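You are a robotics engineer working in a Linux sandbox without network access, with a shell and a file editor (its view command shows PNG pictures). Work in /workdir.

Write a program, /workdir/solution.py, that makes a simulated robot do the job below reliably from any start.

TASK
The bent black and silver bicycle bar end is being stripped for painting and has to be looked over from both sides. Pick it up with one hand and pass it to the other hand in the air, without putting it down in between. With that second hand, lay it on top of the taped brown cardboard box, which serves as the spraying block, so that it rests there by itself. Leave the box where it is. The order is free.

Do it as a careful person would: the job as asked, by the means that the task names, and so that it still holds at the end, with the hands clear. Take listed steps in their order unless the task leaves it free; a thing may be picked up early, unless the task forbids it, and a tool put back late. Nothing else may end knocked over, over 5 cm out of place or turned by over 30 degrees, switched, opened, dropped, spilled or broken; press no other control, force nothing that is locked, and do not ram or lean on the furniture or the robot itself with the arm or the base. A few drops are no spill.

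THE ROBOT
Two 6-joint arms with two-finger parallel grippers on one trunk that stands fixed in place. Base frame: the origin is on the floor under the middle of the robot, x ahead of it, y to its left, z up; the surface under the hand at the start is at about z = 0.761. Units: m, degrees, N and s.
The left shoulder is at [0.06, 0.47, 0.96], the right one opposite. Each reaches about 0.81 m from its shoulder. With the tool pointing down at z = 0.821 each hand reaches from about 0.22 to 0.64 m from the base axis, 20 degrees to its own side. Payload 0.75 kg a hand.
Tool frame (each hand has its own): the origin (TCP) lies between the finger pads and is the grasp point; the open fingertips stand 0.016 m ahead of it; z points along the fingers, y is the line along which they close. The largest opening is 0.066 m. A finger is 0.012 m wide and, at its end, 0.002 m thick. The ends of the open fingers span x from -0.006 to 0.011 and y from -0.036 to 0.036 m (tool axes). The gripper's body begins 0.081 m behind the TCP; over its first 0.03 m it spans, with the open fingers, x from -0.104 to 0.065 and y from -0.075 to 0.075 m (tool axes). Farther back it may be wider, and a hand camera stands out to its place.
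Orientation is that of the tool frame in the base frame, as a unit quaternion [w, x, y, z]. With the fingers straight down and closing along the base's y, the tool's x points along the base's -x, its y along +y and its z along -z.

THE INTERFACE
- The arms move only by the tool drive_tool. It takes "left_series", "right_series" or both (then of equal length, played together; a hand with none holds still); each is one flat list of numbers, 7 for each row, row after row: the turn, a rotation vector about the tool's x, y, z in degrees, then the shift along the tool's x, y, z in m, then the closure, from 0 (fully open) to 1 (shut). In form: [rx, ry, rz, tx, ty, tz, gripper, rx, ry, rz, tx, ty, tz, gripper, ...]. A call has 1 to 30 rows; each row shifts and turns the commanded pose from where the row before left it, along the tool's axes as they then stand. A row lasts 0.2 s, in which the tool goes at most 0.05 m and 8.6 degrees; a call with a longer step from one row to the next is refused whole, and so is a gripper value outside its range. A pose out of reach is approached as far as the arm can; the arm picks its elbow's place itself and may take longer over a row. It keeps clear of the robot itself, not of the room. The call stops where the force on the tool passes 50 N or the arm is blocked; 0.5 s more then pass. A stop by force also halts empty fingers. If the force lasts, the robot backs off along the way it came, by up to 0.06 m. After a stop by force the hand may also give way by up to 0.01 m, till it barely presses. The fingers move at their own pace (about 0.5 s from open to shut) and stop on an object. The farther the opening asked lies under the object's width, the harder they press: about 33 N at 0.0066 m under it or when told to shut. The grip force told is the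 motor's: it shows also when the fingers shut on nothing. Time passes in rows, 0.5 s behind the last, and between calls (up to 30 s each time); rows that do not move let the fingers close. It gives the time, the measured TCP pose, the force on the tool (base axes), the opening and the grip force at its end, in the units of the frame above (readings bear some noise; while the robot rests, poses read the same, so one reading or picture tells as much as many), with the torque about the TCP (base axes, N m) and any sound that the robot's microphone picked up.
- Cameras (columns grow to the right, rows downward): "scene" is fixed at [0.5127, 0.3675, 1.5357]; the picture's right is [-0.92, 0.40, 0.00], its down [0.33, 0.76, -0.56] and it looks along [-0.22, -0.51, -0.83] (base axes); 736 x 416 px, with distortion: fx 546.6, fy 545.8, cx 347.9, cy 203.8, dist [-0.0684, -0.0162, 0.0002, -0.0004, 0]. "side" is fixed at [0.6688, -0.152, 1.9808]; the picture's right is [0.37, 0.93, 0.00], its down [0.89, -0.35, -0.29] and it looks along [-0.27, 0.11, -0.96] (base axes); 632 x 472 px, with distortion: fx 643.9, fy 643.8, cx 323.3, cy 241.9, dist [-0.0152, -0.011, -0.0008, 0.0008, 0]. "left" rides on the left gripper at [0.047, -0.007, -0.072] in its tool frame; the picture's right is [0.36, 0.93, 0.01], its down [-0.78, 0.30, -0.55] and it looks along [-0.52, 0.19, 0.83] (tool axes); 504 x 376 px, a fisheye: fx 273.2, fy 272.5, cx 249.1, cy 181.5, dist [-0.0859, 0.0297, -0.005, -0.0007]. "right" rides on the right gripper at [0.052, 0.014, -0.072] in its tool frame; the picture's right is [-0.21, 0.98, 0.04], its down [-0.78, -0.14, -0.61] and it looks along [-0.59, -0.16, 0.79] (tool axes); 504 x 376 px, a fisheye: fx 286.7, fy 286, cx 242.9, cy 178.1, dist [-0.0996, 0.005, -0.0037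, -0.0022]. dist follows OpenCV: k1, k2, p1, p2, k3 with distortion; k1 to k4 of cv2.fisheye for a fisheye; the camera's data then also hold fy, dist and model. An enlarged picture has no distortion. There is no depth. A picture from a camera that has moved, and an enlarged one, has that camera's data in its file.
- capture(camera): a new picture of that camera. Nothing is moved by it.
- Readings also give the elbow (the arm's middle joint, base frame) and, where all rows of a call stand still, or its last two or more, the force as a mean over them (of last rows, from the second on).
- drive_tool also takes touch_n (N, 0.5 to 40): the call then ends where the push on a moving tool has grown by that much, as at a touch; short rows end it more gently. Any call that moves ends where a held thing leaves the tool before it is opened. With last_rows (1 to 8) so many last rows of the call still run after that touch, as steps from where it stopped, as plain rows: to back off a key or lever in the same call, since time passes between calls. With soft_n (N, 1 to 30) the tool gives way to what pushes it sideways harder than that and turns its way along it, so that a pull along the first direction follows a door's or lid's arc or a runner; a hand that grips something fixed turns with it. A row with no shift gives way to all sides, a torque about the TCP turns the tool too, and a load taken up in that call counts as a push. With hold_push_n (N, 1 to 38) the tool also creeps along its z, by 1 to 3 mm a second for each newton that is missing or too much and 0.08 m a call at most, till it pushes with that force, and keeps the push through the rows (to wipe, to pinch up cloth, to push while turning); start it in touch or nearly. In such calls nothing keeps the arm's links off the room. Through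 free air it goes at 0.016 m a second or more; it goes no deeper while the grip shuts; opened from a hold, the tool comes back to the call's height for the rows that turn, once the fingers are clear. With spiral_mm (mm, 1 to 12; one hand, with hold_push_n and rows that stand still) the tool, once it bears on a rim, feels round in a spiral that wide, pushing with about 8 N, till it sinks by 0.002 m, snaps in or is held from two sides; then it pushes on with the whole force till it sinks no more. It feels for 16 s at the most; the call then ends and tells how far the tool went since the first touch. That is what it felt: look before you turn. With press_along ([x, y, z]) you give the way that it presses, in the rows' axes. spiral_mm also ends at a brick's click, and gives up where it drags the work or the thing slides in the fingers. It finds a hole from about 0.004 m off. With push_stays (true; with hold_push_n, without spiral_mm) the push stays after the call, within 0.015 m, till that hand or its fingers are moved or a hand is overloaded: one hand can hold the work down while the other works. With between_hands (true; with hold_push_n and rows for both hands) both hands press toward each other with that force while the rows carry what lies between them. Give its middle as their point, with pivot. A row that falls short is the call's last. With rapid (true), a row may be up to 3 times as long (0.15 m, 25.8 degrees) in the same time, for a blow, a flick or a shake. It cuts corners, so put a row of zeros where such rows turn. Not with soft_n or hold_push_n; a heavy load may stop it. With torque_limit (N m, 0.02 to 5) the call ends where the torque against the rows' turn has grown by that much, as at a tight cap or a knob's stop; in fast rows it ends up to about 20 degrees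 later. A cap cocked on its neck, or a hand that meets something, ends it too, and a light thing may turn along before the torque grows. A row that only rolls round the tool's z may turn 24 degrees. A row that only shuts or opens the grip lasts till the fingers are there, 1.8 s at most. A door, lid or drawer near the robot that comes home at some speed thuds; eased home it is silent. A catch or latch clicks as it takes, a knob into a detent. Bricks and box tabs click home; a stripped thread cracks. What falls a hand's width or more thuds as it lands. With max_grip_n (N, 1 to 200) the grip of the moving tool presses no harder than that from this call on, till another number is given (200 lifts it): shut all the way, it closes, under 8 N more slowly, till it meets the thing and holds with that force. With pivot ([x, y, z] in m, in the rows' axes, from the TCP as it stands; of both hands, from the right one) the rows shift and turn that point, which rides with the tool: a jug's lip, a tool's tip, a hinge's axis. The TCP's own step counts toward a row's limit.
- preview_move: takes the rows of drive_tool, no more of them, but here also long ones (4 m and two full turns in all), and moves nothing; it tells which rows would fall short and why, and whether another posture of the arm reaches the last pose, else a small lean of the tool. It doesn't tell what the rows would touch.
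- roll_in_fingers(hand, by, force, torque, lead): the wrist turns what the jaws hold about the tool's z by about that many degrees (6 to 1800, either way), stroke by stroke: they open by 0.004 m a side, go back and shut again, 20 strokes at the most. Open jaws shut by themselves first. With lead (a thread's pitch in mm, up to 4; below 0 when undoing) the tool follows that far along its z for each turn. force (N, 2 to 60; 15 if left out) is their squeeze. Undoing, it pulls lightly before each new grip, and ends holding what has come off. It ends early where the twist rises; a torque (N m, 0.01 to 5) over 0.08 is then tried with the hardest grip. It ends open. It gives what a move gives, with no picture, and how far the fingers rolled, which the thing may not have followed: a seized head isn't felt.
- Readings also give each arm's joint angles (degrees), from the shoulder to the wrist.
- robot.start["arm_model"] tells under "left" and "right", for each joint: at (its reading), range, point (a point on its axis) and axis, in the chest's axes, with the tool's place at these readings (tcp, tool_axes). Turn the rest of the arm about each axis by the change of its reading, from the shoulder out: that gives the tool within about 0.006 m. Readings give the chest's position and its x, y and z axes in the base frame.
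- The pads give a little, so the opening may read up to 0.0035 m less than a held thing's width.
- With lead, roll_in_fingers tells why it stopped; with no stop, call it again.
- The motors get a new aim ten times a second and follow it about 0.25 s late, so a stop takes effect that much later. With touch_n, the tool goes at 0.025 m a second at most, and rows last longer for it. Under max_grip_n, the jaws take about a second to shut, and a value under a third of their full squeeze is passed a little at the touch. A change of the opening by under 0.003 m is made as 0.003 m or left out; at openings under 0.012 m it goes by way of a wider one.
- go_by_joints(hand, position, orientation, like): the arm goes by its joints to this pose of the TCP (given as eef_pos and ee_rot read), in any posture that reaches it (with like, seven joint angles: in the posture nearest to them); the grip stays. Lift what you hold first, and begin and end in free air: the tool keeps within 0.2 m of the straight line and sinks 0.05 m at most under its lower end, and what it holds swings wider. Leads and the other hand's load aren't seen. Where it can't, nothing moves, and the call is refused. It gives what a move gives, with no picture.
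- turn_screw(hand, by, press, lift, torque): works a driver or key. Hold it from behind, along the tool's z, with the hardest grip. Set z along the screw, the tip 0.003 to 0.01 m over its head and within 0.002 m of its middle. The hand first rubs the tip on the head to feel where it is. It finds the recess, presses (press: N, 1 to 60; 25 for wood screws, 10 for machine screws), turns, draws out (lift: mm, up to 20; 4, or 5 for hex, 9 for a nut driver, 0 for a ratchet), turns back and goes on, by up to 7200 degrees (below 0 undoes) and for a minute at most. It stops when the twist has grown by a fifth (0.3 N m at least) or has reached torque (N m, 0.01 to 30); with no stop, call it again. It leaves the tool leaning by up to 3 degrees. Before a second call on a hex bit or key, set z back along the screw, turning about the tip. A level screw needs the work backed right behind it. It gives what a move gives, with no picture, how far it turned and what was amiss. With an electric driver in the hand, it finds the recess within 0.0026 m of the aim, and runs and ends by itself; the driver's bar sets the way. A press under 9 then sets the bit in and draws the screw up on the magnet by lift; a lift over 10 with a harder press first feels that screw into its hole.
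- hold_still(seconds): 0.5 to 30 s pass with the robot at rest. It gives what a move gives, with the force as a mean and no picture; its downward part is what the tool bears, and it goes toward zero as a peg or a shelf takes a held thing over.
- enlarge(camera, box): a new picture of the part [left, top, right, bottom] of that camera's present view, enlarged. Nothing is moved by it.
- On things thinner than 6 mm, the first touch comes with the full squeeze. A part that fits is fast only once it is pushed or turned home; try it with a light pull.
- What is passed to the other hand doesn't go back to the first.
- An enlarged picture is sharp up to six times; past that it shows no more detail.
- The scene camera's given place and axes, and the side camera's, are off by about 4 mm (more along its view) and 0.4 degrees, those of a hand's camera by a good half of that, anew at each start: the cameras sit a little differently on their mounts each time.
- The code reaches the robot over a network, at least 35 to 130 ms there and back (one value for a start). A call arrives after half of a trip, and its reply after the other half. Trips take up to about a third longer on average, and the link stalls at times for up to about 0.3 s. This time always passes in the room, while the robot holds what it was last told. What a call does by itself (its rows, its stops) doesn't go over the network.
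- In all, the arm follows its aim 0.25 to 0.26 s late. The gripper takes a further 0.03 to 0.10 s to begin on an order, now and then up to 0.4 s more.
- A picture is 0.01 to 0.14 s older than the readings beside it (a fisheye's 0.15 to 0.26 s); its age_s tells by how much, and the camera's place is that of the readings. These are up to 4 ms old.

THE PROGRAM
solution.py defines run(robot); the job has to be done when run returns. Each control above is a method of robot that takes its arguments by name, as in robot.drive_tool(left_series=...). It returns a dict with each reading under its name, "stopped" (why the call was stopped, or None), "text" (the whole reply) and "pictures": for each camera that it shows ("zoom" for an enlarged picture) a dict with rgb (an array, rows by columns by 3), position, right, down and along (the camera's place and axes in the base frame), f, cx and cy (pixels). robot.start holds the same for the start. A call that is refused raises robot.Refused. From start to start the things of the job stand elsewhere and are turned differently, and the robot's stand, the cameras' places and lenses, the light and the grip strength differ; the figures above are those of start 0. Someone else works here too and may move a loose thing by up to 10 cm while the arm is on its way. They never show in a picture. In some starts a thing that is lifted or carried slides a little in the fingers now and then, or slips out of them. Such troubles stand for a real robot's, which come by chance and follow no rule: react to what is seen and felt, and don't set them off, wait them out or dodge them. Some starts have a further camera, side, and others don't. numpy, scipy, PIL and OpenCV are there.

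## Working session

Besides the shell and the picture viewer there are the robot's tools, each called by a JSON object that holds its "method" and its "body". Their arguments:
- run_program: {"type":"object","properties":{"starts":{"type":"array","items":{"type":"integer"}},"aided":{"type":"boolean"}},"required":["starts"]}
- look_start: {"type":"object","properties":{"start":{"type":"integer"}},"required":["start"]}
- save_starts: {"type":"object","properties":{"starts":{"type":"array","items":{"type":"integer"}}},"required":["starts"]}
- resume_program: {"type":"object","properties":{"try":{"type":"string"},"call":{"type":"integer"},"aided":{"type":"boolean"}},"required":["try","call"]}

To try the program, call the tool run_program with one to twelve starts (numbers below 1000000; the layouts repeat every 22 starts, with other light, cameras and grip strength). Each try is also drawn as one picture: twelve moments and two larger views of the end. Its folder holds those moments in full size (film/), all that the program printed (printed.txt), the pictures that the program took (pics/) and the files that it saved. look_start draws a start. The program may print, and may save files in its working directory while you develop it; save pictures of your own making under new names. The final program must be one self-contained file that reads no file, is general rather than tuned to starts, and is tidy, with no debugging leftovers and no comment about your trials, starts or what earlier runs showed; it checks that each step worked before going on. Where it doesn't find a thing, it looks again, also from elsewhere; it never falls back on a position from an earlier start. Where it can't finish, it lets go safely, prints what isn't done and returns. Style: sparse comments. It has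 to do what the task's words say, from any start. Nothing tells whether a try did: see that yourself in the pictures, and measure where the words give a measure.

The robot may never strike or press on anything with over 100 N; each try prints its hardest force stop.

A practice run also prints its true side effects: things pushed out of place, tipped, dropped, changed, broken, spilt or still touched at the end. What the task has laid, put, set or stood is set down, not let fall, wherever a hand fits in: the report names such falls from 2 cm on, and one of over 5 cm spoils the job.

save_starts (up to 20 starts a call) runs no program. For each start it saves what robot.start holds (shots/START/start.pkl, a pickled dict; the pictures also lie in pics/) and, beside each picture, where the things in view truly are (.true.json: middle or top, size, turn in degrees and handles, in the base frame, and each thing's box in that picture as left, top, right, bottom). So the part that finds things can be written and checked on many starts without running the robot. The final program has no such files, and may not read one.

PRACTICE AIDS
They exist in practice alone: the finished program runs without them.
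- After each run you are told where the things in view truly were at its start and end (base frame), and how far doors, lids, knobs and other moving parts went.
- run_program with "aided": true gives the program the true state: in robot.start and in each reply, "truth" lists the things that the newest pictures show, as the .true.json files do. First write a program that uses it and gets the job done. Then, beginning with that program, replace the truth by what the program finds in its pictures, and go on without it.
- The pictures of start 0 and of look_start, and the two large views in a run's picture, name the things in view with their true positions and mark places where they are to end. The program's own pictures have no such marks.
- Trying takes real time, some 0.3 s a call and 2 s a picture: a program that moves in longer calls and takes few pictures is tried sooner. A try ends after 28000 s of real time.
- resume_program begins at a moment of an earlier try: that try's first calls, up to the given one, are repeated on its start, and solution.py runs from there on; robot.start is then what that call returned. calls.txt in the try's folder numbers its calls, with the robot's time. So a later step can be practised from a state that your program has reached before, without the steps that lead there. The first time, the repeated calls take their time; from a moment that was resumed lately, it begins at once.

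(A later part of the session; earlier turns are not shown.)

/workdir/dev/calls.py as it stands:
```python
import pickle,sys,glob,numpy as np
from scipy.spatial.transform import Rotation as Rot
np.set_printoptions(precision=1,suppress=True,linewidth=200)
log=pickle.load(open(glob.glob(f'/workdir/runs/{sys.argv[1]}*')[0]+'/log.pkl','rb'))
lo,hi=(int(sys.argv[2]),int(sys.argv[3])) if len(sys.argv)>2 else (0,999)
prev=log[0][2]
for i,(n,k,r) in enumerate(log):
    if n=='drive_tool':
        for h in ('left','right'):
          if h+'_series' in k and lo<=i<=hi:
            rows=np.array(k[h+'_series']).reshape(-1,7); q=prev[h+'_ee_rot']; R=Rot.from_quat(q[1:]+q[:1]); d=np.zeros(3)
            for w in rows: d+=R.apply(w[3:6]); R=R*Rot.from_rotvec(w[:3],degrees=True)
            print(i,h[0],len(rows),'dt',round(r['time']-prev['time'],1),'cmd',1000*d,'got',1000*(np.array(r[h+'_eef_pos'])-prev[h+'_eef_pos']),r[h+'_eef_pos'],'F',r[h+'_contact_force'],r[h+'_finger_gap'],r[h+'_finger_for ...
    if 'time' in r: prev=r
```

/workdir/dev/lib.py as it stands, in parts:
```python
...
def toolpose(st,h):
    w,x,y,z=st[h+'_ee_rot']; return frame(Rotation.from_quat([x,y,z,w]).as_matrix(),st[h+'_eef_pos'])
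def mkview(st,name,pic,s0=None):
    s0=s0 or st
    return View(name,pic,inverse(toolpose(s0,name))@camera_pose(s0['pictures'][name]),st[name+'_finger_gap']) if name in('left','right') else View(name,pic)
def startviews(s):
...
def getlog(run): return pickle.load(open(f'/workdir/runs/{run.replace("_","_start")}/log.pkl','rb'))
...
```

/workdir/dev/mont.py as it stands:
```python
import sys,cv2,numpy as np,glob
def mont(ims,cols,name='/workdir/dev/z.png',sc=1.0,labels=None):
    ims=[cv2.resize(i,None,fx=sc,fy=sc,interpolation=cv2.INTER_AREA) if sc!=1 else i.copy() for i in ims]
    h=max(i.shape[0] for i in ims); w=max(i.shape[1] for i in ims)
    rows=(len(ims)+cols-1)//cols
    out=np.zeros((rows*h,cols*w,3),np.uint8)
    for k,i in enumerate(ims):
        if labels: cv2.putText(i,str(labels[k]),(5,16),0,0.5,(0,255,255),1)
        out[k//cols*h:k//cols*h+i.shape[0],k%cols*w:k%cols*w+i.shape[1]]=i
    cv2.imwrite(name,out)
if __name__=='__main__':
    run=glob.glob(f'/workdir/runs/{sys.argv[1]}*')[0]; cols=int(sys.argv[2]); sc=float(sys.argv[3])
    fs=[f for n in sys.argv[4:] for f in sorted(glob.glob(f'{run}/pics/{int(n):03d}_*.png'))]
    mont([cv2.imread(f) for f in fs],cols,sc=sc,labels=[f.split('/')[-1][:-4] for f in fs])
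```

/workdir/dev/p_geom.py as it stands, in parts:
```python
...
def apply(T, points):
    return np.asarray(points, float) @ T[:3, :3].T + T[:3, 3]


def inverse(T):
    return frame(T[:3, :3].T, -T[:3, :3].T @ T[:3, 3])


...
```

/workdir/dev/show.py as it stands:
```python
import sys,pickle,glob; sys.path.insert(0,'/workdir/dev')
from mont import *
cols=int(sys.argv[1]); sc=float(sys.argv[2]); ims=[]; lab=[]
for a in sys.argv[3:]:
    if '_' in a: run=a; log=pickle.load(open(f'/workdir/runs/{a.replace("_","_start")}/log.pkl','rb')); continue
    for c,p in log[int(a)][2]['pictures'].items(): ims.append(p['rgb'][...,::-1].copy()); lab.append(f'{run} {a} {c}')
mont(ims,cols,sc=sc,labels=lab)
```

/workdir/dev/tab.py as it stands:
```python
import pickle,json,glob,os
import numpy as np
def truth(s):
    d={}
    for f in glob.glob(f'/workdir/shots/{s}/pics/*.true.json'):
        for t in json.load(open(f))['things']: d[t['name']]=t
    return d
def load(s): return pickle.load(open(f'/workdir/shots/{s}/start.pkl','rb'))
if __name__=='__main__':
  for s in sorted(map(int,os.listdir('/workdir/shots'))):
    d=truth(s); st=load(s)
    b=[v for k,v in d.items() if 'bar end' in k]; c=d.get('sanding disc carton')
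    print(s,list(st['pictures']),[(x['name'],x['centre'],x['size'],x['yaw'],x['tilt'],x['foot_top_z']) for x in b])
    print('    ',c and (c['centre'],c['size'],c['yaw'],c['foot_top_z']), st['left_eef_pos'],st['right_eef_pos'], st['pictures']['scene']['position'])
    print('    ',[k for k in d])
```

{"method": "run_program", "body": {"starts": [6,5,9,10,12,13,14,15], "aided": true}}

```text
start 6: the program ran to its end; ended at 143 s after 122 calls; force stops 0; side effects: none; picture: runs/012_start6/film.png
truly, at the start (base frame, m): left bar end middle [0.403, 0.176, 0.777], turned -178.0 degrees; sanding disc carton middle [0.44, -0.114, 0.799], turned 64.0 degrees; polishing mop middle [0.614, 0.241, 0.786], turned -49.0 degrees; hex key middle [0.602, 0.368, 0.765], turned -119.0 degrees; filter door middle [0.612, -0.352, 0.964], turned to 0.0 degrees (shut 0.0, open 110.0); hand brush middle [0.393, -0.434, 0.802], turned -4.0 degrees; bar of polishing compound middle [0.617, 0.499, 0.775], turned -53.0 degrees; dust drawer middle [0.65, -0.362, 0.835], slid to 0.0 (shut 0.0, open 0.09)
truly, at the end (base frame, m): left bar end middle [0.449, -0.117, 0.85], turned -109.0 degrees; sanding disc carton middle [0.44, -0.114, 0.799], turned 64.0 degrees; hand brush middle [0.393, -0.434, 0.802], turned -4.0 degrees; filter door middle [0.612, -0.352, 0.964], turned to 0.0 degrees (shut 0.0, open 110.0); pinch bolt middle [0.451, -0.023, 0.856], turned -109.0 degrees; hex key middle [0.602, 0.368, 0.765], turned -119.0 degrees; dust drawer middle [0.65, -0.362, 0.835], slid to 0.0 (shut 0.0, open 0.09); polishing mop middle [0.614, 0.241, 0.786], turned -49.0 degrees; bar of polishing compound middle [0.617, 0.499, 0.775], turned -53.0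 degrees; alloy bar middle [0.314, -0.667, 0.767], turned -42.0 degrees
truly, parts that move: filter door turns from 0 (shut) to 110 (open) degrees: 0 at the start, 0 to 0 on the way, 0 at the end; dust drawer slides from 0 (shut) to 90 (open) mm: 0 at the start, 0 to 0 on the way, 0 at the end; table crank turns from 0 (shut) to 8000 (open) degrees: -0 at the start, -0 to -0 on the way, -0 at the end
Setback: the right hand stopped: out of reach
Setback: the right hand stopped: out of reach
Setback: the right hand can't reach [ 0.388 -0.159  0.898]
Done:

start 5: the program ran to its end; ended at 100 s after 73 calls; force stops 0; side effects: none; picture: runs/012_start5/film.png
truly, at the start (base frame, m): left bar end middle [0.473, 0.151, 0.782], turned 90.0 degrees; sanding disc carton middle [0.43, -0.343, 0.803], turned 110.0 degrees; polishing mop middle [0.591, 0.061, 0.791], turned -100.0 degrees; hex key middle [0.626, 0.156, 0.77], turned 126.0 degrees; filter door middle [0.659, -0.428, 0.969], turned to 0.0 degrees (shut 0.0, open 110.0); bar of polishing compound middle [0.566, 0.303, 0.78], turned -33.0 degrees; hand brush middle [0.452, -0.538, 0.807], turned 3.0 degrees; extractor switch middle [0.65, -0.547, 1.057], turned to -0.0 degrees (shut 0.0, open 50.0)
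truly, at the end (base frame, m): left bar end middle [0.454, -0.349, 0.854], turned -110.0 degrees; sanding disc carton middle [0.429, -0.342, 0.803], turned 110.0 degrees; hand brush middle [0.452, -0.538, 0.807], turned 3.0 degrees; pinch bolt middle [0.458, -0.255, 0.86], turned -110.0 degrees; filter door middle [0.659, -0.428, 0.969], turned to 0.0 degrees (shut 0.0, open 110.0); extractor switch middle [0.65, -0.547, 1.057], turned to -0.0 degrees (shut 0.0, open 50.0); dust drawer middle [0.699, -0.434, 0.84], slid to 0.0 (shut 0.0, open 0.09); bar of polishing compound middle [0.566, 0.303, 0.78], turned -33.0 degrees; sanding block middle [0.609, 0.419, 0.783], turned -63.0 degrees; hex key middle [0.626, 0.156, 0.77], turned 126.0 degrees; steel plate middle [0.561, -0.744, 0.77], turned -17.0 degrees; alloy bar middle [0.41, -0.782, 0.772], turned -86.0 degrees; polishing mop middle [0.591, 0.061, 0.791], turned -100.0 degrees; aluminium angle middle [0.76, -0.413, 1.269], turned -91.0 degrees; steel tube middle [0.817, -0.356, 1.215], turned -87.0 degrees
truly, parts that move: filter door turns from 0 (shut) to 110 (open) degrees: 0 at the start, 0 to 0 on the way, 0 at the end; extractor switch turns from 0 (shut) to 50 (open) degrees: -0 at the start, -0 to -0 on the way, -0 at the end; dust drawer slides from 0 (shut) to 90 (open) mm: 0 at the start, 0 to 0 on the way, 0 at the end; table vice screw turns from -634 (shut) to 2336 (open) degrees: 0 at the start, 0 to 0 on the way, 0 at the end; table crank turns from 0 (shut) to 8000 (open) degrees: -0 at the start, -0 to -0 on the way, -0 at the end; drill table slides from 0 (shut) to 200 (open) mm: -0 at the start, -0 to -0 on the way, -0 at the end
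Done:

start 9: the program ran to its end; ended at 101 s after 74 calls; force stops 0; side effects: none; picture: runs/012_start9/film.png
truly, at the start (base frame, m): left bar end middle [0.382, 0.09, 0.777], turned 118.0 degrees; sanding disc carton middle [0.505, -0.171, 0.795], turned -150.0 degrees; filter door middle [0.641, -0.344, 0.964], turned to 0.0 degrees (shut 0.0, open 110.0); hand brush middle [0.423, -0.43, 0.801], turned -3.0 degrees; extractor switch middle [0.619, -0.461, 1.052], turned to -0.0 degrees (shut 0.0, open 50.0); dust drawer middle [0.68, -0.354, 0.834], slid to 0.0 (shut 0.0, open 0.09); pinch bolt middle [0.449, 0.024, 0.783], turned 118.0 degrees; steel tube middle [0.806, -0.289, 1.21], turned -93.0 degrees; dark red tube middle [0.811, -0.263, 1.209], turned -93.0 degrees; thin alloy rod middle [0.818, -0.246, 1.209], turned -93.0 degrees; steel plate middle [0.49, -0.626, 0.765], turned -78.0 degrees; polishing mop middle [0.59, 0.101, 0.785], turned -84.0 degrees; table crank middle [0.82, -0.126, 0.817], turned to -0.0 degrees (shut 0.0, open 8000.0)
truly, at the end (base frame, m): left bar end middle [0.512, -0.177, 0.842], turned -140.0 degrees; sanding disc carton middle [0.503, -0.171, 0.795], turned -150.0 degrees; hand brush middle [0.423, -0.43, 0.801], turned -3.0 degrees; filter door middle [0.641, -0.344, 0.964], turned to 0.0 degrees (shut 0.0, open 110.0); pinch bolt middle [0.563, -0.098, 0.848], turned -140.0 degrees; bar of polishing compound middle [0.609, 0.366, 0.775], turned -136.0 degrees; dust drawer middle [0.68, -0.354, 0.834], slid to 0.0 (shut 0.0, open 0.09); polishing mop middle [0.59, 0.101, 0.785], turned -84.0 degrees; hex key middle [0.667, 0.205, 0.765], turned -53.0 degrees; alloy bar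 middle [0.345, -0.652, 0.766], turned -86.0 degrees; steel plate middle [0.49, -0.626, 0.765], turned -78.0 degrees; sanding block middle [0.662, 0.478, 0.777], turned -24.0 degrees
truly, parts that move: filter door turns from 0 (shut) to 110 (open) degrees: 0 at the start, 0 to 0 on the way, 0 at the end; extractor switch turns from 0 (shut) to 50 (open) degrees: -0 at the start, -0 to -0 on the way, -0 at the end; dust drawer slides from 0 (shut) to 90 (open) mm: 0 at the start, 0 to 0 on the way, 0 at the end; table crank turns from 0 (shut) to 8000 (open) degrees: -0 at the start, -0 to -0 on the way, -0 at the end
Done:

start 10: the program ran to its end; ended at 98 s after 75 calls; force stops 0; side effects: none; picture: runs/012_start10/film.png
truly, at the start (base frame, m): left bar end middle [0.349, 0.083, 0.767], turned 173.0 degrees; sanding disc carton middle [0.375, -0.12, 0.785], turned 8.0 degrees; pinch bolt middle [0.442, 0.101, 0.773], turned 173.0 degrees; polishing mop middle [0.519, 0.175, 0.776], turned -145.0 degrees; hex key middle [0.484, 0.329, 0.755], turned -68.0 degrees; filter door middle [0.633, -0.355, 0.954], turned to 0.0 degrees (shut 0.0, open 110.0); hand brush middle [0.421, -0.453, 0.792], turned 0.0 degrees; bar of polishing compound middle [0.448, 0.448, 0.765], turned -46.0 degrees; dust drawer middle [0.672, -0.362, 0.825], slid to 0.0 (shut 0.0, open 0.09); extractor switch middle [0.618, -0.473, 1.042], turned to -0.0 degrees (shut 0.0, open 50.0)
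truly, at the end (base frame, m): left bar end middle [0.382, -0.123, 0.832], turned -152.0 degrees; sanding disc carton middle [0.375, -0.12, 0.785], turned 8.0 degrees; hand brush middle [0.421, -0.453, 0.792], turned 0.0 degrees; hex key middle [0.484, 0.329, 0.755], turned -68.0 degrees; bar of polishing compound middle [0.448, 0.448, 0.765], turned -46.0 degrees; pinch bolt middle [0.447, -0.055, 0.838], turned -152.0 degrees; filter door middle [0.633, -0.355, 0.954], turned to 0.0 degrees (shut 0.0, open 110.0); polishing mop middle [0.519, 0.175, 0.776], turned -145.0 degrees; extractor switch middle [0.618, -0.473, 1.042], turned to -0.0 degrees (shut 0.0, open 50.0); dust drawer middle [0.672, -0.362, 0.825], slid to 0.0 (shut 0.0, open 0.09); sanding block middle [0.492, 0.58, 0.768], turned -25.0 degrees; steel plate middle [0.485, -0.628, 0.755], turned -70.0 degrees
truly, parts that move: filter door turns from 0 (shut) to 110 (open) degrees: 0 at the start, 0 to 0 on the way, 0 at the end; dust drawer slides from 0 (shut) to 90 (open) mm: 0 at the start, 0 to 0 on the way, 0 at the end; extractor switch turns from 0 (shut) to 50 (open) degrees: -0 at the start, -0 to -0 on the way, -0 at the end; table vice screw turns from -634 (shut) to 2336 (open) degrees: 0 at the start, 0 to 0 on the way, 0 at the end; table crank turns from 0 (shut) to 8000 (open) degrees: -0 at the start, -0 to -0 on the way, -0 at the end
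Done:

start 12: the program ran to its end; ended at 264 s after 145 calls; force stops 0; side effects: left bar end tipped; picture: runs/012_start12/film.png
truly, at the start (base frame, m): left bar end middle [0.493, 0.022, 0.777], turned -34.0 degrees; sanding disc carton middle [0.502, -0.209, 0.799], turned 135.0 degrees; pinch bolt middle [0.403, 0.049, 0.783], turned -34.0 degrees; filter door middle [0.642, -0.337, 0.964], turned to 0.0 degrees (shut 0.0, open 110.0); hand brush middle [0.435, -0.447, 0.801], turned 3.0 degrees; extractor switch middle [0.633, -0.456, 1.052], turned to -0.0 degrees (shut 0.0, open 50.0); filter cartridge middle [0.701, -0.341, 0.945], turned -87.0 degrees; hex key middle [0.447, 0.313, 0.765], turned -75.0 degrees; dust drawer middle [0.681, -0.342, 0.835], slid to 0.0 (shut 0.0, open 0.09); polishing mop middle [0.581, 0.175, 0.786], turned -31.0 degrees
truly, at the end (base frame, m): left bar end middle [0.498, -0.211, 0.85], turned -65.0 degrees; sanding disc carton middle [0.502, -0.209, 0.799], turned 135.0 degrees; hand brush middle [0.435, -0.447, 0.801], turned 3.0 degrees; hex key middle [0.447, 0.313, 0.765], turned -75.0 degrees; filter door middle [0.642, -0.337, 0.964], turned to 0.0 degrees (shut 0.0, open 110.0); bar of polishing compound middle [0.463, 0.477, 0.775], turned -133.0 degrees; extractor switch middle [0.633, -0.456, 1.052], turned to -0.0 degrees (shut 0.0, open 50.0); filter cartridge middle [0.701, -0.341, 0.945], turned -87.0 degrees; dust drawer middle [0.681, -0.342, 0.835], slid to 0.0 (shut 0.0, open 0.09); polishing mop middle [0.581, 0.175, 0.786], turned -31.0 degrees; sanding block middle [0.506, 0.601, 0.778], turned -14.0 degrees; alloy bar middle [0.394, -0.67, 0.767], turned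 -133.0 degrees
truly, parts that move: filter door turns from 0 (shut) to 110 (open) degrees: 0 at the start, 0 to 0 on the way, 0 at the end; extractor switch turns from 0 (shut) to 50 (open) degrees: -0 at the start, -0 to -0 on the way, -0 at the end; dust drawer slides from 0 (shut) to 90 (open) mm: 0 at the start, 0 to 0 on the way, 0 at the end; table crank turns from 0 (shut) to 8000 (open) degrees: -0 at the start, -0 to -0 on the way, -0 at the end; table vice screw turns from -634 (shut) to 2336 (open) degrees: 0 at the start, 0 to 0 on the way, 0 at the end; drill table slides from 0 (shut) to 200 (open) mm: -0 at the start, -0 to -0 on the way, -0 at the end
Setback: the left hand stopped: stopped in row 9 (left hand): the held thing left the tool
Setback: the right hand stopped: stopped in row 30 (right hand): the held thing left the t
Done:

start 13: the program ran to its end; ended at 97 s after 74 calls; force stops 0; side effects: none; picture: runs/012_start13/film.png
truly, at the start (base frame, m): left bar end middle [0.499, 0.045, 0.767], turned -71.0 degrees; sanding disc carton middle [0.428, -0.22, 0.789], turned 96.0 degrees; pinch bolt middle [0.442, 0.121, 0.774], turned -71.0 degrees; filter door middle [0.643, -0.386, 0.955], turned to 0.0 degrees (shut 0.0, open 110.0); hand brush middle [0.429, -0.481, 0.792], turned -1.0 degrees; extractor switch middle [0.625, -0.505, 1.042], turned to -0.0 degrees (shut 0.0, open 50.0); filter cartridge middle [0.703, -0.395, 0.935], turned -91.0 degrees; dust drawer middle [0.682, -0.395, 0.825], slid to 0.0 (shut 0.0, open 0.09)
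truly, at the end (base frame, m): left bar end middle [0.435, -0.228, 0.84], turned -135.0 degrees; sanding disc carton middle [0.428, -0.22, 0.789], turned 96.0 degrees; pinch bolt middle [0.478, -0.144, 0.846], turned -135.0 degrees; hand brush middle [0.429, -0.481, 0.792], turned -1.0 degrees; filter door middle [0.643, -0.386, 0.955], turned to 0.0 degrees (shut 0.0, open 110.0); extractor switch middle [0.625, -0.505, 1.042], turned to -0.0 degrees (shut 0.0, open 50.0); filter cartridge middle [0.703, -0.395, 0.935], turned -91.0 degrees; hex key middle [0.563, 0.36, 0.755], turned -50.0 degrees; dust drawer middle [0.682, -0.395, 0.825], slid to 0.0 (shut 0.0, open 0.09); bar of polishing compound middle [0.592, 0.47, 0.765], turned -102.0 degrees; polishing mop middle [0.612, 0.147, 0.776], turned -150.0 degrees
truly, parts that move: filter door turns from 0 (shut) to 110 (open) degrees: 0 at the start, 0 to 0 on the way, 0 at the end; extractor switch turns from 0 (shut) to 50 (open) degrees: -0 at the start, -0 to -0 on the way, -0 at the end; dust drawer slides from 0 (shut) to 90 (open) mm: 0 at the start, 0 to 0 on the way, 0 at the end; table crank turns from 0 (shut) to 8000 (open) degrees: -0 at the start, -0 to -0 on the way, -0 at the end; table vice screw turns from -634 (shut) to 2336 (open) degrees: 0 at the start, 0 to 0 on the way, 0 at the end
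Done:

start 14: the program ran to its end; ended at 140 s after 96 calls; force stops 0; side effects: none; picture: runs/012_start14/film.png
truly, at the start (base frame, m): left bar end middle [0.369, -0.001, 0.778], turned 103.0 degrees; sanding disc carton middle [0.436, -0.39, 0.8], turned 2.0 degrees; pinch bolt middle [0.416, -0.083, 0.785], turned 103.0 degrees; extractor switch middle [0.589, -0.575, 1.053], turned to -0.0 degrees (shut 0.0, open 50.0); filter door middle [0.612, -0.458, 0.965], turned to 0.0 degrees (shut 0.0, open 110.0); hand brush middle [0.393, -0.543, 0.803], turned -4.0 degrees; hex key middle [0.498, 0.235, 0.766], turned -126.0 degrees; polishing mop middle [0.612, 0.117, 0.787], turned -44.0 degrees; dust drawer middle [0.65, -0.468, 0.836], slid to 0.0 (shut 0.0, open 0.09); aluminium angle middle [0.713, -0.455, 1.265], turned -98.0 degrees; steel tube middle [0.776, -0.404, 1.211], turned -94.0 degrees; dark red tube middle [0.782, -0.377, 1.211], turned -94.0 degrees; thin alloy rod middle [0.789, -0.36, 1.21], turned -94.0 degrees; bar of polishing compound middle [0.528, 0.363, 0.776], turned -77.0 degrees
truly, at the end (base frame, m): left bar end middle [0.438, -0.395, 0.851], turned -159.0 degrees; sanding disc carton middle [0.436, -0.39, 0.8], turned 2.0 degrees; hand brush middle [0.393, -0.543, 0.803], turned -4.0 degrees; pinch bolt middle [0.512, -0.336, 0.857], turned -159.0 degrees; filter door middle [0.612, -0.458, 0.965], turned to 0.0 degrees (shut 0.0, open 110.0); extractor switch middle [0.589, -0.575, 1.053], turned to -0.0 degrees (shut 0.0, open 50.0); hex key middle [0.498, 0.235, 0.766], turned -126.0 degrees; bar of polishing compound middle [0.528, 0.363, 0.776], turned -77.0 degrees; dust drawer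 middle [0.65, -0.468, 0.836], slid to 0.0 (shut 0.0, open 0.09); sanding block middle [0.586, 0.481, 0.779], turned -57.0 degrees; alloy bar middle [0.306, -0.765, 0.768], turned -122.0 degrees; steel plate middle [0.4, -0.788, 0.766], turned -101.0 degrees; polishing mop middle [0.612, 0.117, 0.787], turned -44.0 degrees; aluminium angle middle [0.713, -0.455, 1.265], turned -98.0 degrees
truly, parts that move: extractor switch turns from 0 (shut) to 50 (open) degrees: -0 at the start, -0 to -0 on the way, -0 at the end; filter door turns from 0 (shut) to 110 (open) degrees: 0 at the start, 0 to 0 on the way, 0 at the end; dust drawer slides from 0 (shut) to 90 (open) mm: 0 at the start, 0 to 0 on the way, 0 at the end
Setback: the left hand stopped: stopped in row 11 (left hand): the held thing left the too
Done:

start 15: the program ran to its end; ended at 111 s after 73 calls; force stops 0; side effects: none; picture: runs/012_start15/film.png
truly, at the start (base frame, m): left bar end middle [0.414, 0.106, 0.782], turned 121.0 degrees; sanding disc carton middle [0.463, -0.206, 0.804], turned 172.0 degrees; pinch bolt middle [0.484, 0.043, 0.789], turned 121.0 degrees; hex key middle [0.568, 0.168, 0.77], turned -126.0 degrees; filter door middle [0.573, -0.33, 0.97], turned to 0.0 degrees (shut 0.0, open 110.0); polishing mop middle [0.595, 0.033, 0.791], turned -54.0 degrees; bar of polishing compound middle [0.518, 0.332, 0.78], turned -69.0 degrees; hand brush middle [0.359, -0.426, 0.807], turned -1.0 degrees; dust drawer middle [0.612, -0.338, 0.84], slid to 0.0 (shut 0.0, open 0.09); sanding block middle [0.563, 0.422, 0.783], turned -34.0 degrees
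truly, at the end (base frame, m): left bar end middle [0.461, -0.194, 0.853], turned 12.0 degrees; sanding disc carton middle [0.462, -0.207, 0.804], turned 173.0 degrees; pinch bolt middle [0.379, -0.24, 0.86], turned 12.0 degrees; hand brush middle [0.359, -0.426, 0.807], turned -1.0 degrees; filter door middle [0.573, -0.33, 0.97], turned to 0.0 degrees (shut 0.0, open 110.0); bar of polishing compound middle [0.518, 0.332, 0.78], turned -69.0 degrees; dust drawer middle [0.612, -0.338, 0.84], slid to 0.0 (shut 0.0, open 0.09); sanding block middle [0.563, 0.422, 0.783], turned -34.0 degrees; hex key middle [0.568, 0.168, 0.77], turned -126.0 degrees; masking tape middle [0.495, 0.574, 0.781], turned -82.0 degrees; alloy bar middle [0.287, -0.656, 0.772], turned -79.0 degrees; polishing mop middle [0.595, 0.033, 0.791], turned -54.0 degrees
truly, parts that move: filter door turns from 0 (shut) to 110 (open) degrees: 0 at the start, 0 to 0 on the way, 0 at the end; dust drawer slides from 0 (shut) to 90 (open) mm: 0 at the start, 0 to 0 on the way, 0 at the end; table vice screw turns from -634 (shut) to 2336 (open) degrees: 0 at the start, 0 to 0 on the way, 0 at the end; table crank turns from 0 (shut) to 8000 (open) degrees: -0 at the start, -0 to -0 on the way, -0 at the end
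Done:
```

```bash
cd /workdir/dev && python ev.py 012 | cut -c1-260; grep -E "==|took|#|Setback|search Bar|fit Bar" ../runs/012_start12/out.txt | sed -E 's/lk.*\|[^[]*//' | cut -c1-140; grep -E "took|#|Setback|search Bar" ../runs/012_start14/out.txt | cut -c1-140
```

```text
012_start10 side feet [ 4. 32. 13.] com 38.0 boxmoved 0 F 25 took ('ring',5,0).0201 ('leg',30,-12).0211 touch [(T,1.),(T,3.)] fail 0 sb 0 []
012_start12 side feet [10. 27. 13.] com 43.0 boxmoved 0 F 31 took ('ring',10,0).0208 ('ring',5,0).0198 ('leg',15,0).0198 ('ring',0,0).0211 touch [(T,7.),(T,6.),(T,8.),(T,-1.)] fail 1 sb 2 []
012_start13 side feet [12.  9. 12.] com 53.0 boxmoved 0 F 32 took ('ring',5,0).0196 ('leg',35,-12).0212 touch [(T,0.),(T,0.)] fail 0 sb 0 []
012_start14 side feet [ 7. 27. 13.] com 40.0 boxmoved 0 F 27 took ('leg',0,0).0209 ('ring',0,0).0202 ('leg',35,-18).0209 touch [(T,8.),(T,7.),(T,6.)] fail 0 sb 1 []
012_start15 side feet [13. 28.  5.] com 46.0 boxmoved 1 F 20 took ('leg',0,0).0212 ('ring',35,0).0206 touch [(T,12.),(T,3.)] fail 0 sb 0 []
012_start5 side feet [11. 26.  4.] com 43.0 boxmoved 1 F 27 took ('ring',5,0).0207 ('leg',25,-12).021 touch [(T,4.),(T,8.)] fail 0 sb 0 []
012_start6 side feet [12. 36. 12.] com 49.0 boxmoved 0 F 25 took ('ring',0,0).0196 ('leg',35,-18).021 touch [(T,2.),(T,4.)] fail 0 sb 3 []
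012_start9 side feet [14. 42. 20.] com 46.0 boxmoved 2 F 30 took ('ring',5,0).02 ('leg',15,0).0207 touch [(T,7.),(T,7.)] fail 0 sb 0 []
0 == survey
0 search Bar () ('[0.494 0.023 0.772] yaw -34 tilt 4', [0.73, 0.81, 0.44, 0.67]) T [0.493, 0.022, 0.777] -34.0 4
0 == pick front 0.645 bench 0.761 t 0
5  fit Bar left ok 0.61 [0.494 0.015 0.772] yaw -37 tilt 4 T [0.493, 0.022, 0.777] -34.0 4
8  fit Bar left ok 0.65 [0.492 0.014 0.772] yaw -38 tilt 4 T [0.493, 0.022, 0.777] -34.0 4
18  fit Bar left ok 0.67 [0.492 0.014 0.773] yaw -38 tilt 4 T [0.493, 0.022, 0.777] -34.0 4
19 took ('ring', 10, 0) left [0.443 0.01  0.78 ] F [-6.5, 10.1, 1.9] gap 0.0208 t 43.2
   # 20 stopped in row 9 (left hand): the held thing left the tool; the commanded pose is now the measured one 
Setback: the left hand stopped: stopped in row 9 (left hand): the held thing left the tool; the commanded pose is now the measured one
23 == survey
29 search Bar () ('[0.498 0.039 0.774] yaw -45 tilt 4', [0.79, 0.54, 0.42]) T [0.489, 0.044, 0.777] -46.0 4
29 == pick front 0.645 bench 0.761 t 56
32  fit Bar left ok 0.65 [0.488 0.04  0.773] yaw -49 tilt 4 T [0.489, 0.044, 0.777] -46.0 4
35  fit Bar left ok 0.74 [0.487 0.038 0.773] yaw -49 tilt 4 T [0.489, 0.044, 0.777] -46.0 4
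49  fit Bar left ok 0.74 [0.487 0.037 0.773] yaw -49 tilt 4 T [0.489, 0.044, 0.777] -46.0 4
50 took ('ring', 5, 0) left [0.437 0.038 0.778] F [13.0, -19.5, 2.6] gap 0.0198 t 93.8
53  fit Bar left ok 0.75 [0.485 0.046 0.884] yaw -42 tilt 6 T [0.488, 0.056, 0.87] -37.0 22
53 == hand_over front 0.645 bench 0.761 t 98
57  fit Bar left ok 0.90 [ 0.441 -0.011  0.899] yaw -122 tilt 5 T [0.44, -0.001, 0.898] -122.0 13
60  fit Bar right ok 0.95 [ 0.443 -0.002  0.892] yaw -121 tilt 11 T [0.44, -0.001, 0.898] -122.0 13
64  fit Bar right ok 0.95 [ 0.441 -0.001  0.892] yaw -121 tilt 11 T [0.44, -0.001, 0.898] -122.0 13
67  fit Bar right ok 0.96 [ 0.44  -0.001  0.892] yaw -121 tilt 11 T [0.44, -0.001, 0.898] -122.0 13
68 took ('leg', 15, 0) right [ 0.413 -0.062  0.879] F [3.8, 2.3, 5.6] gap 0.0198 t 125.7
71 == lay front 0.645 bench 0.761 t 133
73  fit Bar right ok 0.96 [ 0.44  -0.001  0.894] yaw -121 tilt 13 T [0.442, 0.0, 0.895] -122.0 12
   # 74 stopped in row 30 (right hand): the held thing left the tool; the commanded pose is now the measured one 
Setback: the right hand stopped: stopped in row 30 (right hand): the held thing left the tool; the commanded pose is now the measured one
77 == survey
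83 search Bar () None T [0.32, -0.32, 0.774] -12.0 180
83 search Bar (2.0,) None T [0.32, -0.32, 0.774] -12.0 180
83 search Bar () None T [0.32, -0.32, 0.774] -12.0 180
83 search Bar (15.0,) None T [0.32, -0.32, 0.774] -12.0 180
91 search Bar () ('[ 0.321 -0.323  0.772] yaw -12 tilt 177', [0.82, 0.48, 0.62]) T [0.32, -0.32, 0.774] -12.0 180
91 == pick front 0.645 bench 0.761 t 188
94  fit Bar right ok 0.71 [ 0.32  -0.321  0.771] yaw -10 tilt 178 T [0.32, -0.32, 0.774] -12.0 180
97  fit Bar right ok 0.69 [ 0.319 -0.318  0.771] yaw -10 tilt 178 T [0.32, -0.32, 0.774] -12.0 180
108  fit Bar right ok 0.67 [ 0.319 -0.318  0.772] yaw -10 tilt 178 T [0.32, -0.32, 0.774] -12.0 180
109 took ('ring', 0, 0) right [ 0.289 -0.282  0.779] F [1.8, 2.3, -0.1] gap 0.0211 t 226.4
112  fit Bar right ok 0.68 [ 0.318 -0.318  0.895] yaw -9 tilt 179 T [0.317, -0.322, 0.889] -11.0 179
112 == lay front 0.645 bench 0.761 t 230
114  fit Bar right ok 0.68 [ 0.318 -0.319  0.891] yaw -9 tilt 174 T [0.317, -0.322, 0.889] -11.0 179
117  fit Bar right ok 0.90 [ 0.491 -0.208  0.917] yaw -63 tilt 175 T [0.492, -0.211, 0.916] -64.0 169
122  fit Bar right ok 0.89 [ 0.495 -0.209  0.877] yaw -64 tilt 178 T [0.496, -0.213, 0.878] -65.0 176
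145 == survey
145  fit Bar scene ok 0.74 [ 0.495 -0.208  0.85 ] yaw -65 tilt 176 T [0.498, -0.211, 0.85] -65.0 176
145  fit Bar side ok 0.72 [ 0.497 -0.209  0.849] yaw -65 tilt 177 T [0.498, -0.211, 0.85] -65.0 176
145  fit Bar right ok 0.72 [ 0.497 -0.209  0.848] yaw -65 tilt 177 T [0.498, -0.211, 0.85] -65.0 176
0 search Bar () ('[0.365 0.002 0.779] yaw 103 tilt 4', [0.68, 0.59, 0.49]) T [0.369, -0.001, 0.778] 103.0 4
19 took ('leg', 0, 0) left [0.344 0.067 0.786] F [-8.2, 10.7, 3.0] gap 0.0209 t 35.9
   # 20 stopped in row 11 (left hand): the held thing left the tool; the commanded pose is now the measured one 
Setback: the left hand stopped: stopped in row 11 (left hand): the held thing left the tool; the commanded pose is now the measured one
29 search Bar () ('[0.348 0.012 0.781] yaw 100 tilt 3', [0.66, 0.57, 0.58, 0.44]) T [0.354, 0.011, 0.778] 99.0 4
47 took ('ring', 0, 0) left [ 0.385 -0.019  0.788] F [-9.6, 11.1, 2.5] gap 0.0202 t 77.9
64 took ('leg', 35, -18) right [ 0.362 -0.08   0.891] F [-7.4, -9.2, 2.4] gap 0.0209 t 104.0
```

View /workdir/runs/012_start12/film.png

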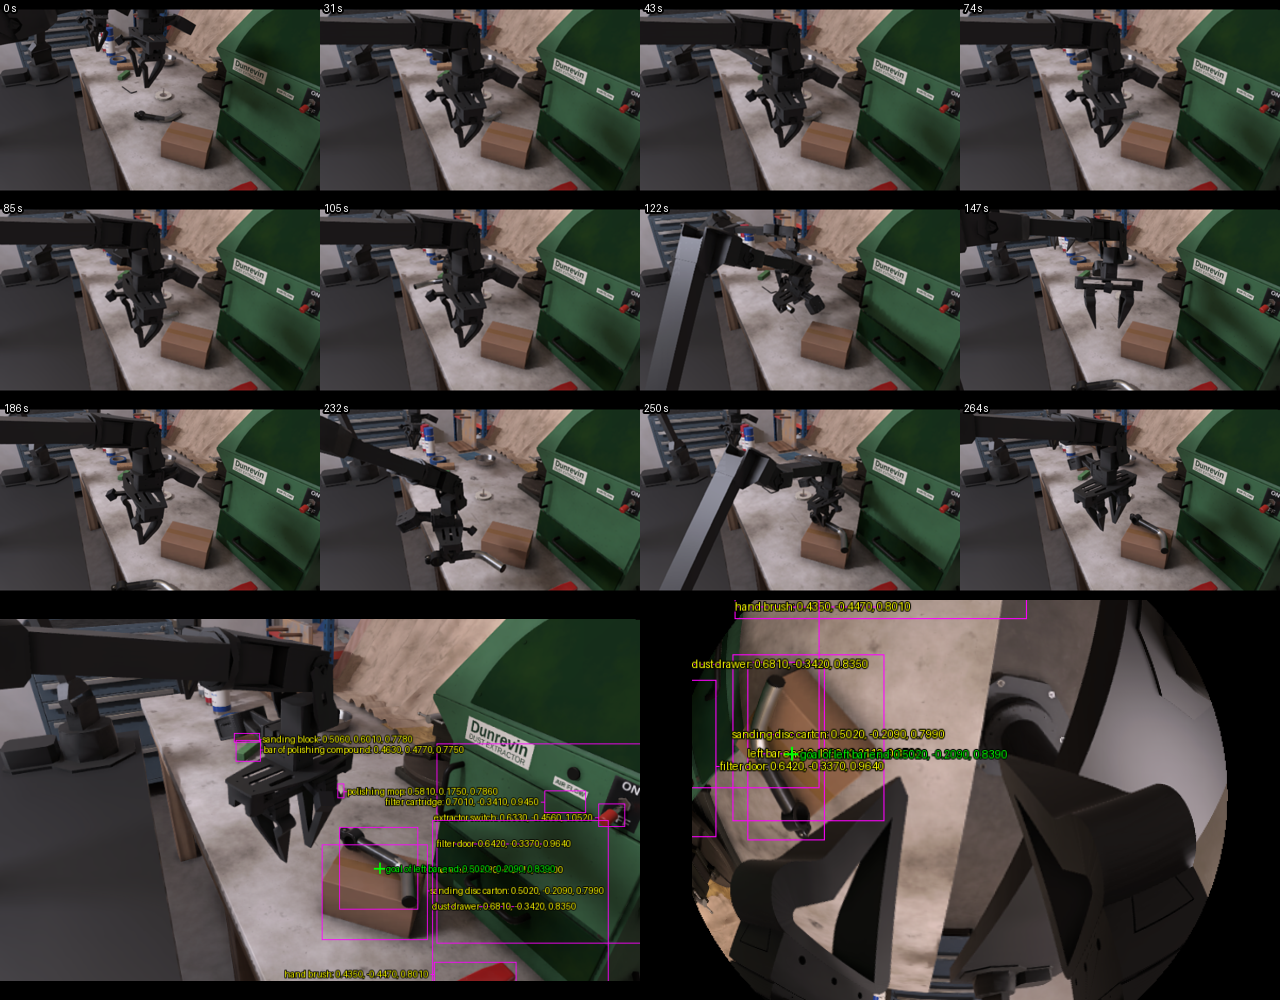

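```bash
cd /workdir/dev && python calls.py 012_start12 19 21; python calls.py 012_start12 50 55;python calls.py 012_start12 74 75; python calls.py 012_start14 19 20; grep -E "#|Trying|took" ../runs/010_start2/out.txt | head -3 | cut -c1-150; python - <<'E'
from lib import *
log=getlog('012_12'); print(log[20][2]['text'][:900])
# tilt and pose of the bar in the tool frame for all held pictures
for run in ('010_2','012_12','012_14','012_6','011_8'):
    log=getlog(run); o=[]
    for i,(n,k,r) in enumerate(log):
        if 'time' in r: st=r
        if n=='capture':
            for h in ('left','right'):
                t=[t for t in r['truth'] if t['name']=='left bar end']
                if t and st[h+'_finger_force']>10 and st[h+'_finger_gap']>.015 and i<125: o.append(f"{i}{h[0]}:{t[0]['tilt']}"+str(np.round(1000*apply(inverse(toolpose(st,h)),t[0]['centre'])).astype(int).tolist()).replace(' ',''))
    print(run,' '.join(o))
E
python show.py 4 0.7 012_12 18 49 53 57 73 012_14 18 010_2 18 | head
```

```text
19 l 3 dt 2.2 cmd [0. 0. 0.] got [-0.1  0.   0. ] [0.4427, 0.0102, 0.7804] F [-6.5, 10.1, 1.9] 0.0208 28.4  
20 l 11 dt 2.8 cmd [  0.8   0.1 121. ] got [-2.7  2.6 70.9] [0.44, 0.0128, 0.8513] F [4.2, -7.0, 1.2] 0.0 20.2 stopped in row 9 (left hand): the held thing left the tool; the comman 
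21 l 3 dt 1.6 cmd [0. 0. 0.] got [-0.5  0.  -2.3] [0.4395, 0.0128, 0.849] F [2.0, -4.8, -0.2] 0.0528 0.0  
50 l 3 dt 2.3 cmd [0. 0. 0.] got [-5.1 -4.5 -1. ] [0.4373, 0.0384, 0.7782] F [13.0, -19.5, 2.6] 0.0198 28.3  
51 l 11 dt 2.8 cmd [  0.9   0.9 127.2] got [  1.2   8.4 103.2] [0.4385, 0.0468, 0.8814] F [1.3, -0.2, -9.2] 0.0211 28.3  
54 l 30 dt 7.4 cmd [-40.3  73.2   4.8] got [-38.5  70.1  27. ] [0.4001, 0.1169, 0.9089] F [-17.0, 17.1, -3.8] 0.0211 28.4  
55 l 18 dt 4.2 cmd [ 31.  -80.3  -1.2] got [ 33.7 -77.3  -1.2] [0.4338, 0.0396, 0.9077] F [-20.7, 19.3, -3.9] 0.0211 28.1  
74 r 30 dt 7.6 cmd [ -12.5 -152.6   34.2] got [ -13.9 -152.4   21.7] [0.3987, -0.2146, 0.8992] F [-8.2, -6.2, -2.2] 0.0 20.9 stopped in row 30 (right hand): the held thing left the tool; the comm 
75 r 3 dt 1.4 cmd [0. 0. 0.] got [-0.3 -0.2  0.2] [0.3984, -0.2148, 0.8994] F [-10.9, -9.7, -2.9] 0.0528 0.1  
19 l 3 dt 2.2 cmd [0. 0. 0.] got [-0.2  0.   0.5] [0.344, 0.0673, 0.7861] F [-8.2, 10.7, 3.0] 0.0209 32.7  
20 l 11 dt 3.3 cmd [  1.7   1.6 124.1] got [ -1.8   1.3 100.2] [0.3422, 0.0686, 0.8863] F [6.2, -6.4, 2.2] 0.0 24.5 stopped in row 11 (left hand): the held thing left the tool; the comma 
19 took ('ring', 5, 0) left [0.417 0.154 0.779] F [5.6, -5.9, 0.7] gap 0.0194 t 35.2
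   # 20 stopped in row 9 (left hand): the held thing left the tool; the commanded pose is now the measured one 
Trying again: the left hand stopped: stopped in row 9 (left hand): the held thing left the tool; the commanded pose is now the measured one
time: 46.0
left_eef_pos: [0.44, 0.0128, 0.8513]
left_ee_rot: [-0.036, 0.939, -0.333, 0.08]
left_contact_force: [4.2, -7.0, 1.2]
left_wrist_torque: [0.28, 0.11, 0.02]
left_finger_gap: 0.0
left_finger_force: 20.2
left_joint angles: [53.1, 54.1, 0.0, 43.4, -8.7, 77.2, -164.5]
left_elbow: [0.2272, 0.248, 1.0879]
right_eef_pos: [0.2996, -0.3399, 1.0083]
right_ee_rot: [-0.004, 0.001, 1.0, -0.001]
right_contact_force: [-1.6, -0.2, -1.9]
right_wrist_torque: [0.19, -0.15, -0.02]
right_finger_gap: 0.066
right_finger_force: 0.1
right_joint angles: [28.4, -14.9, 0.0, 115.9, 0.2, 79.6, 28.4]
right_elbow: [0.0431, -0.479, 1.2651]
left joints allow a turn about the tool's z of: [10.0, -340.0]
chest position: [-0.0002, -0.0002, 0.9599]
chest axes: [[1.0, 0.0, 0.0], [0.0, 1.0, 0.0], [0.0, 0.0, 1.0]]
stopped in row 9 (left hand): the held thing left the tool; the commanded pose is now the measured one
010_2 52l:4[35,-31,3] 55l:4[31,-28,6] 58l:4[31,-28,6] 62l:4[31,-28,6] 66l:4[31,-28,7] 72r:4[35,49,36] 73r:4[35,49,36] 74r:4[35,49,36] 77r:5[36,49,35] 81r:2[34,49,35]
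012_12 53l:22[30,-38,18] 57l:13[27,-26,17] 60l:13[27,-26,17] 64l:13[27,-26,17] 67l:13[27,-26,17] 73r:12[45,54,11] 112r:179[35,33,6] 114r:179[35,33,6] 117r:169[38,31,4] 118r:169[38,31,4] 119r:169[38,31,4] 122r:176[39,31,4]
012_14 50l:3[36,-26,7] 53l:2[37,-28,8] 56l:2[37,-28,8] 59l:2[37,-28,8] 63l:2[37,-28,8] 69r:3[33,36,54] 72r:9[24,32,60] 73r:9[24,32,60] 74r:9[24,32,60] 78r:1[28,28,61]
012_6 24l:2[34,-25,1] 27l:1[30,-25,3] 30l:1[30,-25,3] 36l:1[30,-25,3] 41l:1[30,-25,3] 47r:1[33,39,54] 50r:4[33,40,52] 51r:4[33,40,52] 52r:4[33,40,52] 56r:6[40,39,52] 59r:7[40,39,52] 60r:7[40,39,52] 62r:7[40,39,52] 64r:7[40,39,52] 66r:7[40,39,52] 69r:8[32,42,52] 70r:8[32,42,52] 72r:8[32,42,52] 74r:8[32,42,52] 76r:8[32,42,52] 79r:13[30,44,53] 80r:13[30,44,53] 81r:13[30,44,53] 83r:13[30,45,53] 84r:13[30,45,53] 86r:13[30,45,53] 88r:13[30,45,53] 90r:13[30,45,53] 93r:20[36,41,56] 94r:20[36,41,56] 95r:20[36,41,56] 98r:19[31,41,60]
011_8 24l:5[37,-24,2] 28l:3[42,-28,0] 31l:3[41,-28,0] 35l:3[41,-28,0] 39l:3[41,-28,0] 44r:3[38,52,33] 45r:3[38,52,33] 47r:3[38,52,33] 50r:7[36,52,33] 54r:6[34,51,34]
```

View /workdir/dev/z.png

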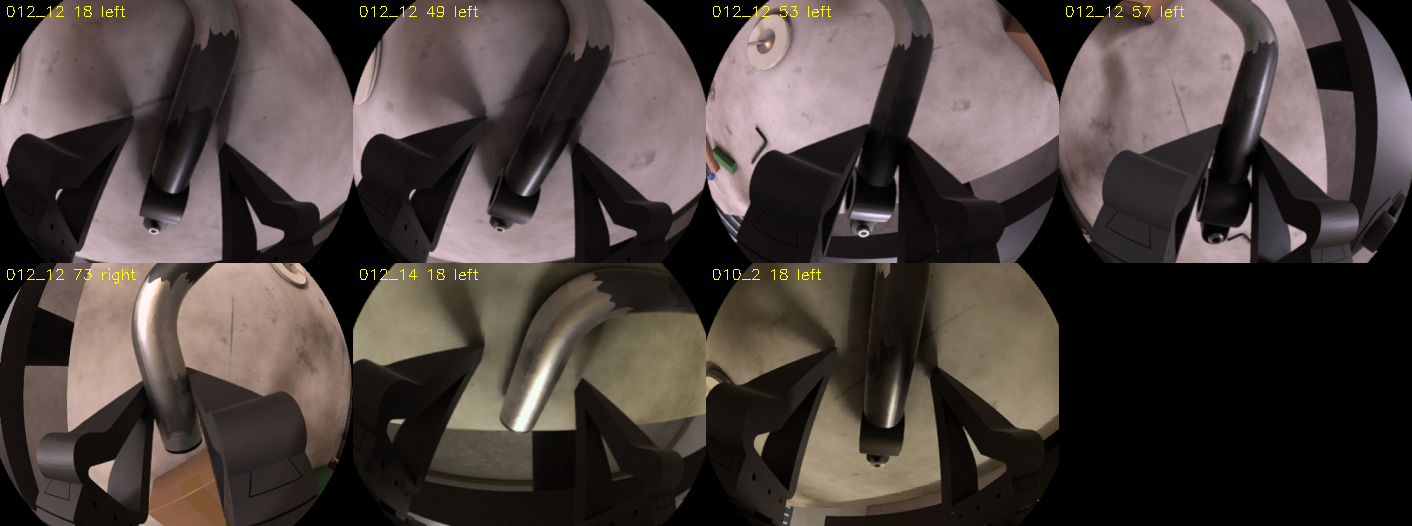

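```bash
cd /workdir/dev && sed -n '/== lay/,$p' ../runs/012_start6/out.txt | grep -vE "scene|side|left" | sed -E 's/lk.*err//' | cut -c1-135 | head -32; python - <<'E'
from lib import *
log=getlog('012_6'); print(log[0][2]['arm_model']['right']['range'])
for i,(n,k,r) in enumerate(log):
    if 'out of reach' in r['text']: print(i,r['right_joint angles'],r['text'].splitlines()[-1][:250])
E
cat t_front.py
```

```text
45 == lay front 0.560 bench 0.766 t 72
47  fit Bar right ok 0.93  1 -0 -0 | 1.2 1.0 -0.5   [0.415 0.029 0.906] yaw -134 tilt 3 T [0.408, 0.04, 0.895] -131.0 1
50  fit Bar right ok 0.90  0 0 0 | 0.3 1.1 0.1   [ 0.449 -0.126  0.918] yaw -158 tilt 4 T [0.446, -0.113, 0.908] -155.0 4
52  fit Box right ok 0.81  2 -5 1 | 1.2 -2.2 -3.1   [ 0.435 -0.118  0.84 ] yaw 64 tilt 0 T [0.44, -0.114, 0.799] 64.0 0
52  fit Box right ok 0.81  2 -4 1 | 1.5 -1.9 -3.1   [ 0.436 -0.119  0.84 ] yaw 64 tilt 0 T [0.44, -0.114, 0.799] 64.0 0
54   settle right [-0.  1. -1.] [-0. -0.  0.]
56  fit Bar right ok 0.85  -0 -0 -0 | 0.9 0.9 0.1   [ 0.449 -0.136  0.886] yaw -159 tilt 5 T [0.445, -0.117, 0.879] -155.0 6
56  fit Box right ok 0.77  4 -6 0 | -0.1 -1.5 -3.9   [ 0.436 -0.121  0.84 ] yaw 64 tilt 0 T [0.44, -0.114, 0.799] 64.0 0
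Setback: the right hand stopped: out of reach
58 == survey
64  fit Bar right ok 0.83  -0 0 0 | -0.1 1.1 0.1   [ 0.45  -0.142  0.88 ] yaw -159 tilt 5 T [0.447, -0.123, 0.873] -156.0 7
64  fit Box right ok 0.81  5 -7 -0 | -0.4 -1.6 -4.3   [ 0.438 -0.116  0.84 ] yaw 64 tilt 0 T [0.44, -0.114, 0.799] 64.0 0
64 == lay front 0.560 bench 0.765 t 88
66  fit Bar right ok 0.84  0 -0 -0 | 0.5 0.7 0.1   [ 0.45  -0.142  0.879] yaw -159 tilt 4 T [0.447, -0.123, 0.873] -156.0 7
Setback: the right hand stopped: out of reach
68 == survey
74  fit Bar right ok 0.90  0 -0 -0 | 0.6 0.2 0.1   [ 0.447 -0.146  0.901] yaw -159 tilt 2 T [0.446, -0.134, 0.893] -156.0 8
74  fit Box right ok 0.75  2 -6 2 | 0.6 -1.7 -3.7   [ 0.434 -0.114  0.84 ] yaw 64 tilt 0 T [0.44, -0.114, 0.799] 64.0 0
74 == lay front 0.560 bench 0.766 t 97
76  fit Bar right ok 0.90  0 -0 -0 | 0.1 0.5 0.1   [ 0.447 -0.146  0.901] yaw -159 tilt 1 T [0.446, -0.134, 0.893] -156.0 8
79  fit Bar right ok 0.85  -0 -1 -1 | 2.6 5.9 0.1   [ 0.446 -0.139  0.908] yaw -159 tilt 4 T [0.449, -0.13, 0.899] -158.0 13
81  fit Box right ok 0.74  2 -5 1 | 1.8 -0.6 -2.6   [ 0.433 -0.113  0.84 ] yaw 64 tilt 0 T [0.44, -0.114, 0.799] 64.0 0
81  fit Box right ok 0.74  3 -6 0 | 1.6 -0.8 -2.7   [ 0.432 -0.113  0.84 ] yaw 64 tilt 0 T [0.44, -0.114, 0.799] 64.0 0
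Setback: the right hand can't reach [ 0.388 -0.159  0.898]
82 == survey
88  fit Bar right ok 0.86  0 -0 0 | 1.0 1.7 -0.0   [ 0.447 -0.138  0.912] yaw -159 tilt 3 T [0.45, -0.129, 0.91] -158.0 13
88  fit Box right ok 0.74  1 -5 1 | 2.2 -0.3 -2.5   [ 0.434 -0.114  0.84 ] yaw 64 tilt 0 T [0.44, -0.114, 0.799] 64.0 0
88 == lay front 0.560 bench 0.766 t 108
90  fit Bar right ok 0.86  0 0 0 | 0.3 2.6 -0.1   [ 0.447 -0.138  0.911] yaw -159 tilt 4 T [0.45, -0.129, 0.91] -158.0 13
93  fit Bar right ok 0.79  0 -0 -0 | 1.7 -0.2 0.1   [ 0.447 -0.124  0.925] yaw -108 tilt 5 T [0.435, -0.113, 0.925] -105.0 20
95  fit Box right ok 0.90  4 -6 1 | 1.5 0.0 -4.4   [ 0.439 -0.116  0.841] yaw 64 tilt 0 T [0.44, -0.114, 0.799] 64.0 0
95  fit Box right ok 0.90  4 -6 1 | 1.5 0.2 -4.3   [ 0.44  -0.116  0.841] yaw 64 tilt 0 T [0.44, -0.114, 0.799] 64.0 0
[[-175.0, 175.0], [-104.0, 70.0], [0.0, 0.0], [2.0, 178.0], [-175.0, 175.0], [-105.0, 126.0], [-175.0, 175.0]]
57 [41.6, 9.6, 0.0, 128.0, 71.1, 1.2, 67.3] chest axes: [[1.0, 0.0, 0.0], [0.0, 1.0, 0.0], [0.0, 0.0, 1.0]]
58 [41.6, 9.6, 0.0, 128.2, 69.6, 1.2, 68.6] chest axes: [[1.0, 0.0, 0.0], [0.0, 1.0, 0.0], [0.0, 0.0, 1.0]]
67 [41.6, 9.6, 0.0, 128.2, 67.8, 1.2, 70.3] chest axes: [[1.0, 0.0, 0.0], [0.0, 1.0, 0.0], [0.0, 0.0, 1.0]]
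from lib import *
ims=[]
for s in range(40):
    T=truth(s); V=startviews(s); out=''
    for c,v in V.items():
        plan=Plan(v,np.array([0.7,-0.25,BENCH_Z]),(0.3,0.4),0.005)
        r,g,b=np.moveaxis(plan.log-v.bench_colour,-1,0)
        m=cv2.morphologyEx(((g-r>0.18)&(g-b>0.1)&plan.free).astype('u1'),cv2.MORPH_OPEN,np.ones((5,5),'u1'))>0
        out+=f' {c[:2]} '+('%.3f'%np.percentile(plan.points[m][:,0],1) if m.sum()>200 else '  -  ')
    d=T.get('filter door'); bx=T['sanding disc carton']; br=T['left bar end']; dr=T.get('dust drawer')
    print(s,out,'door',d and d['centre'][:2],'drawer h',dr and dr['handles'][0][:2],'box',bx['centre'][:2],bx['yaw'],'bar',br['centre'][0])
    if s in (1,15,18,19,11,9):
        v=V['side']; plan=Plan(v,np.array([0.47,-0.05,BENCH_Z+.04]),(0.3,0.45),0.0015); im=(255*(np.clip(np.exp(plan.log)-20,0,255)[...,::-1]/255)**.7).astype('u1').transpose(1,0,2)[::-1,::-1].copy(); ims.append(im)
mont(ims,3,labels=[1,9,11,15,18,19],sc=0.85)
```

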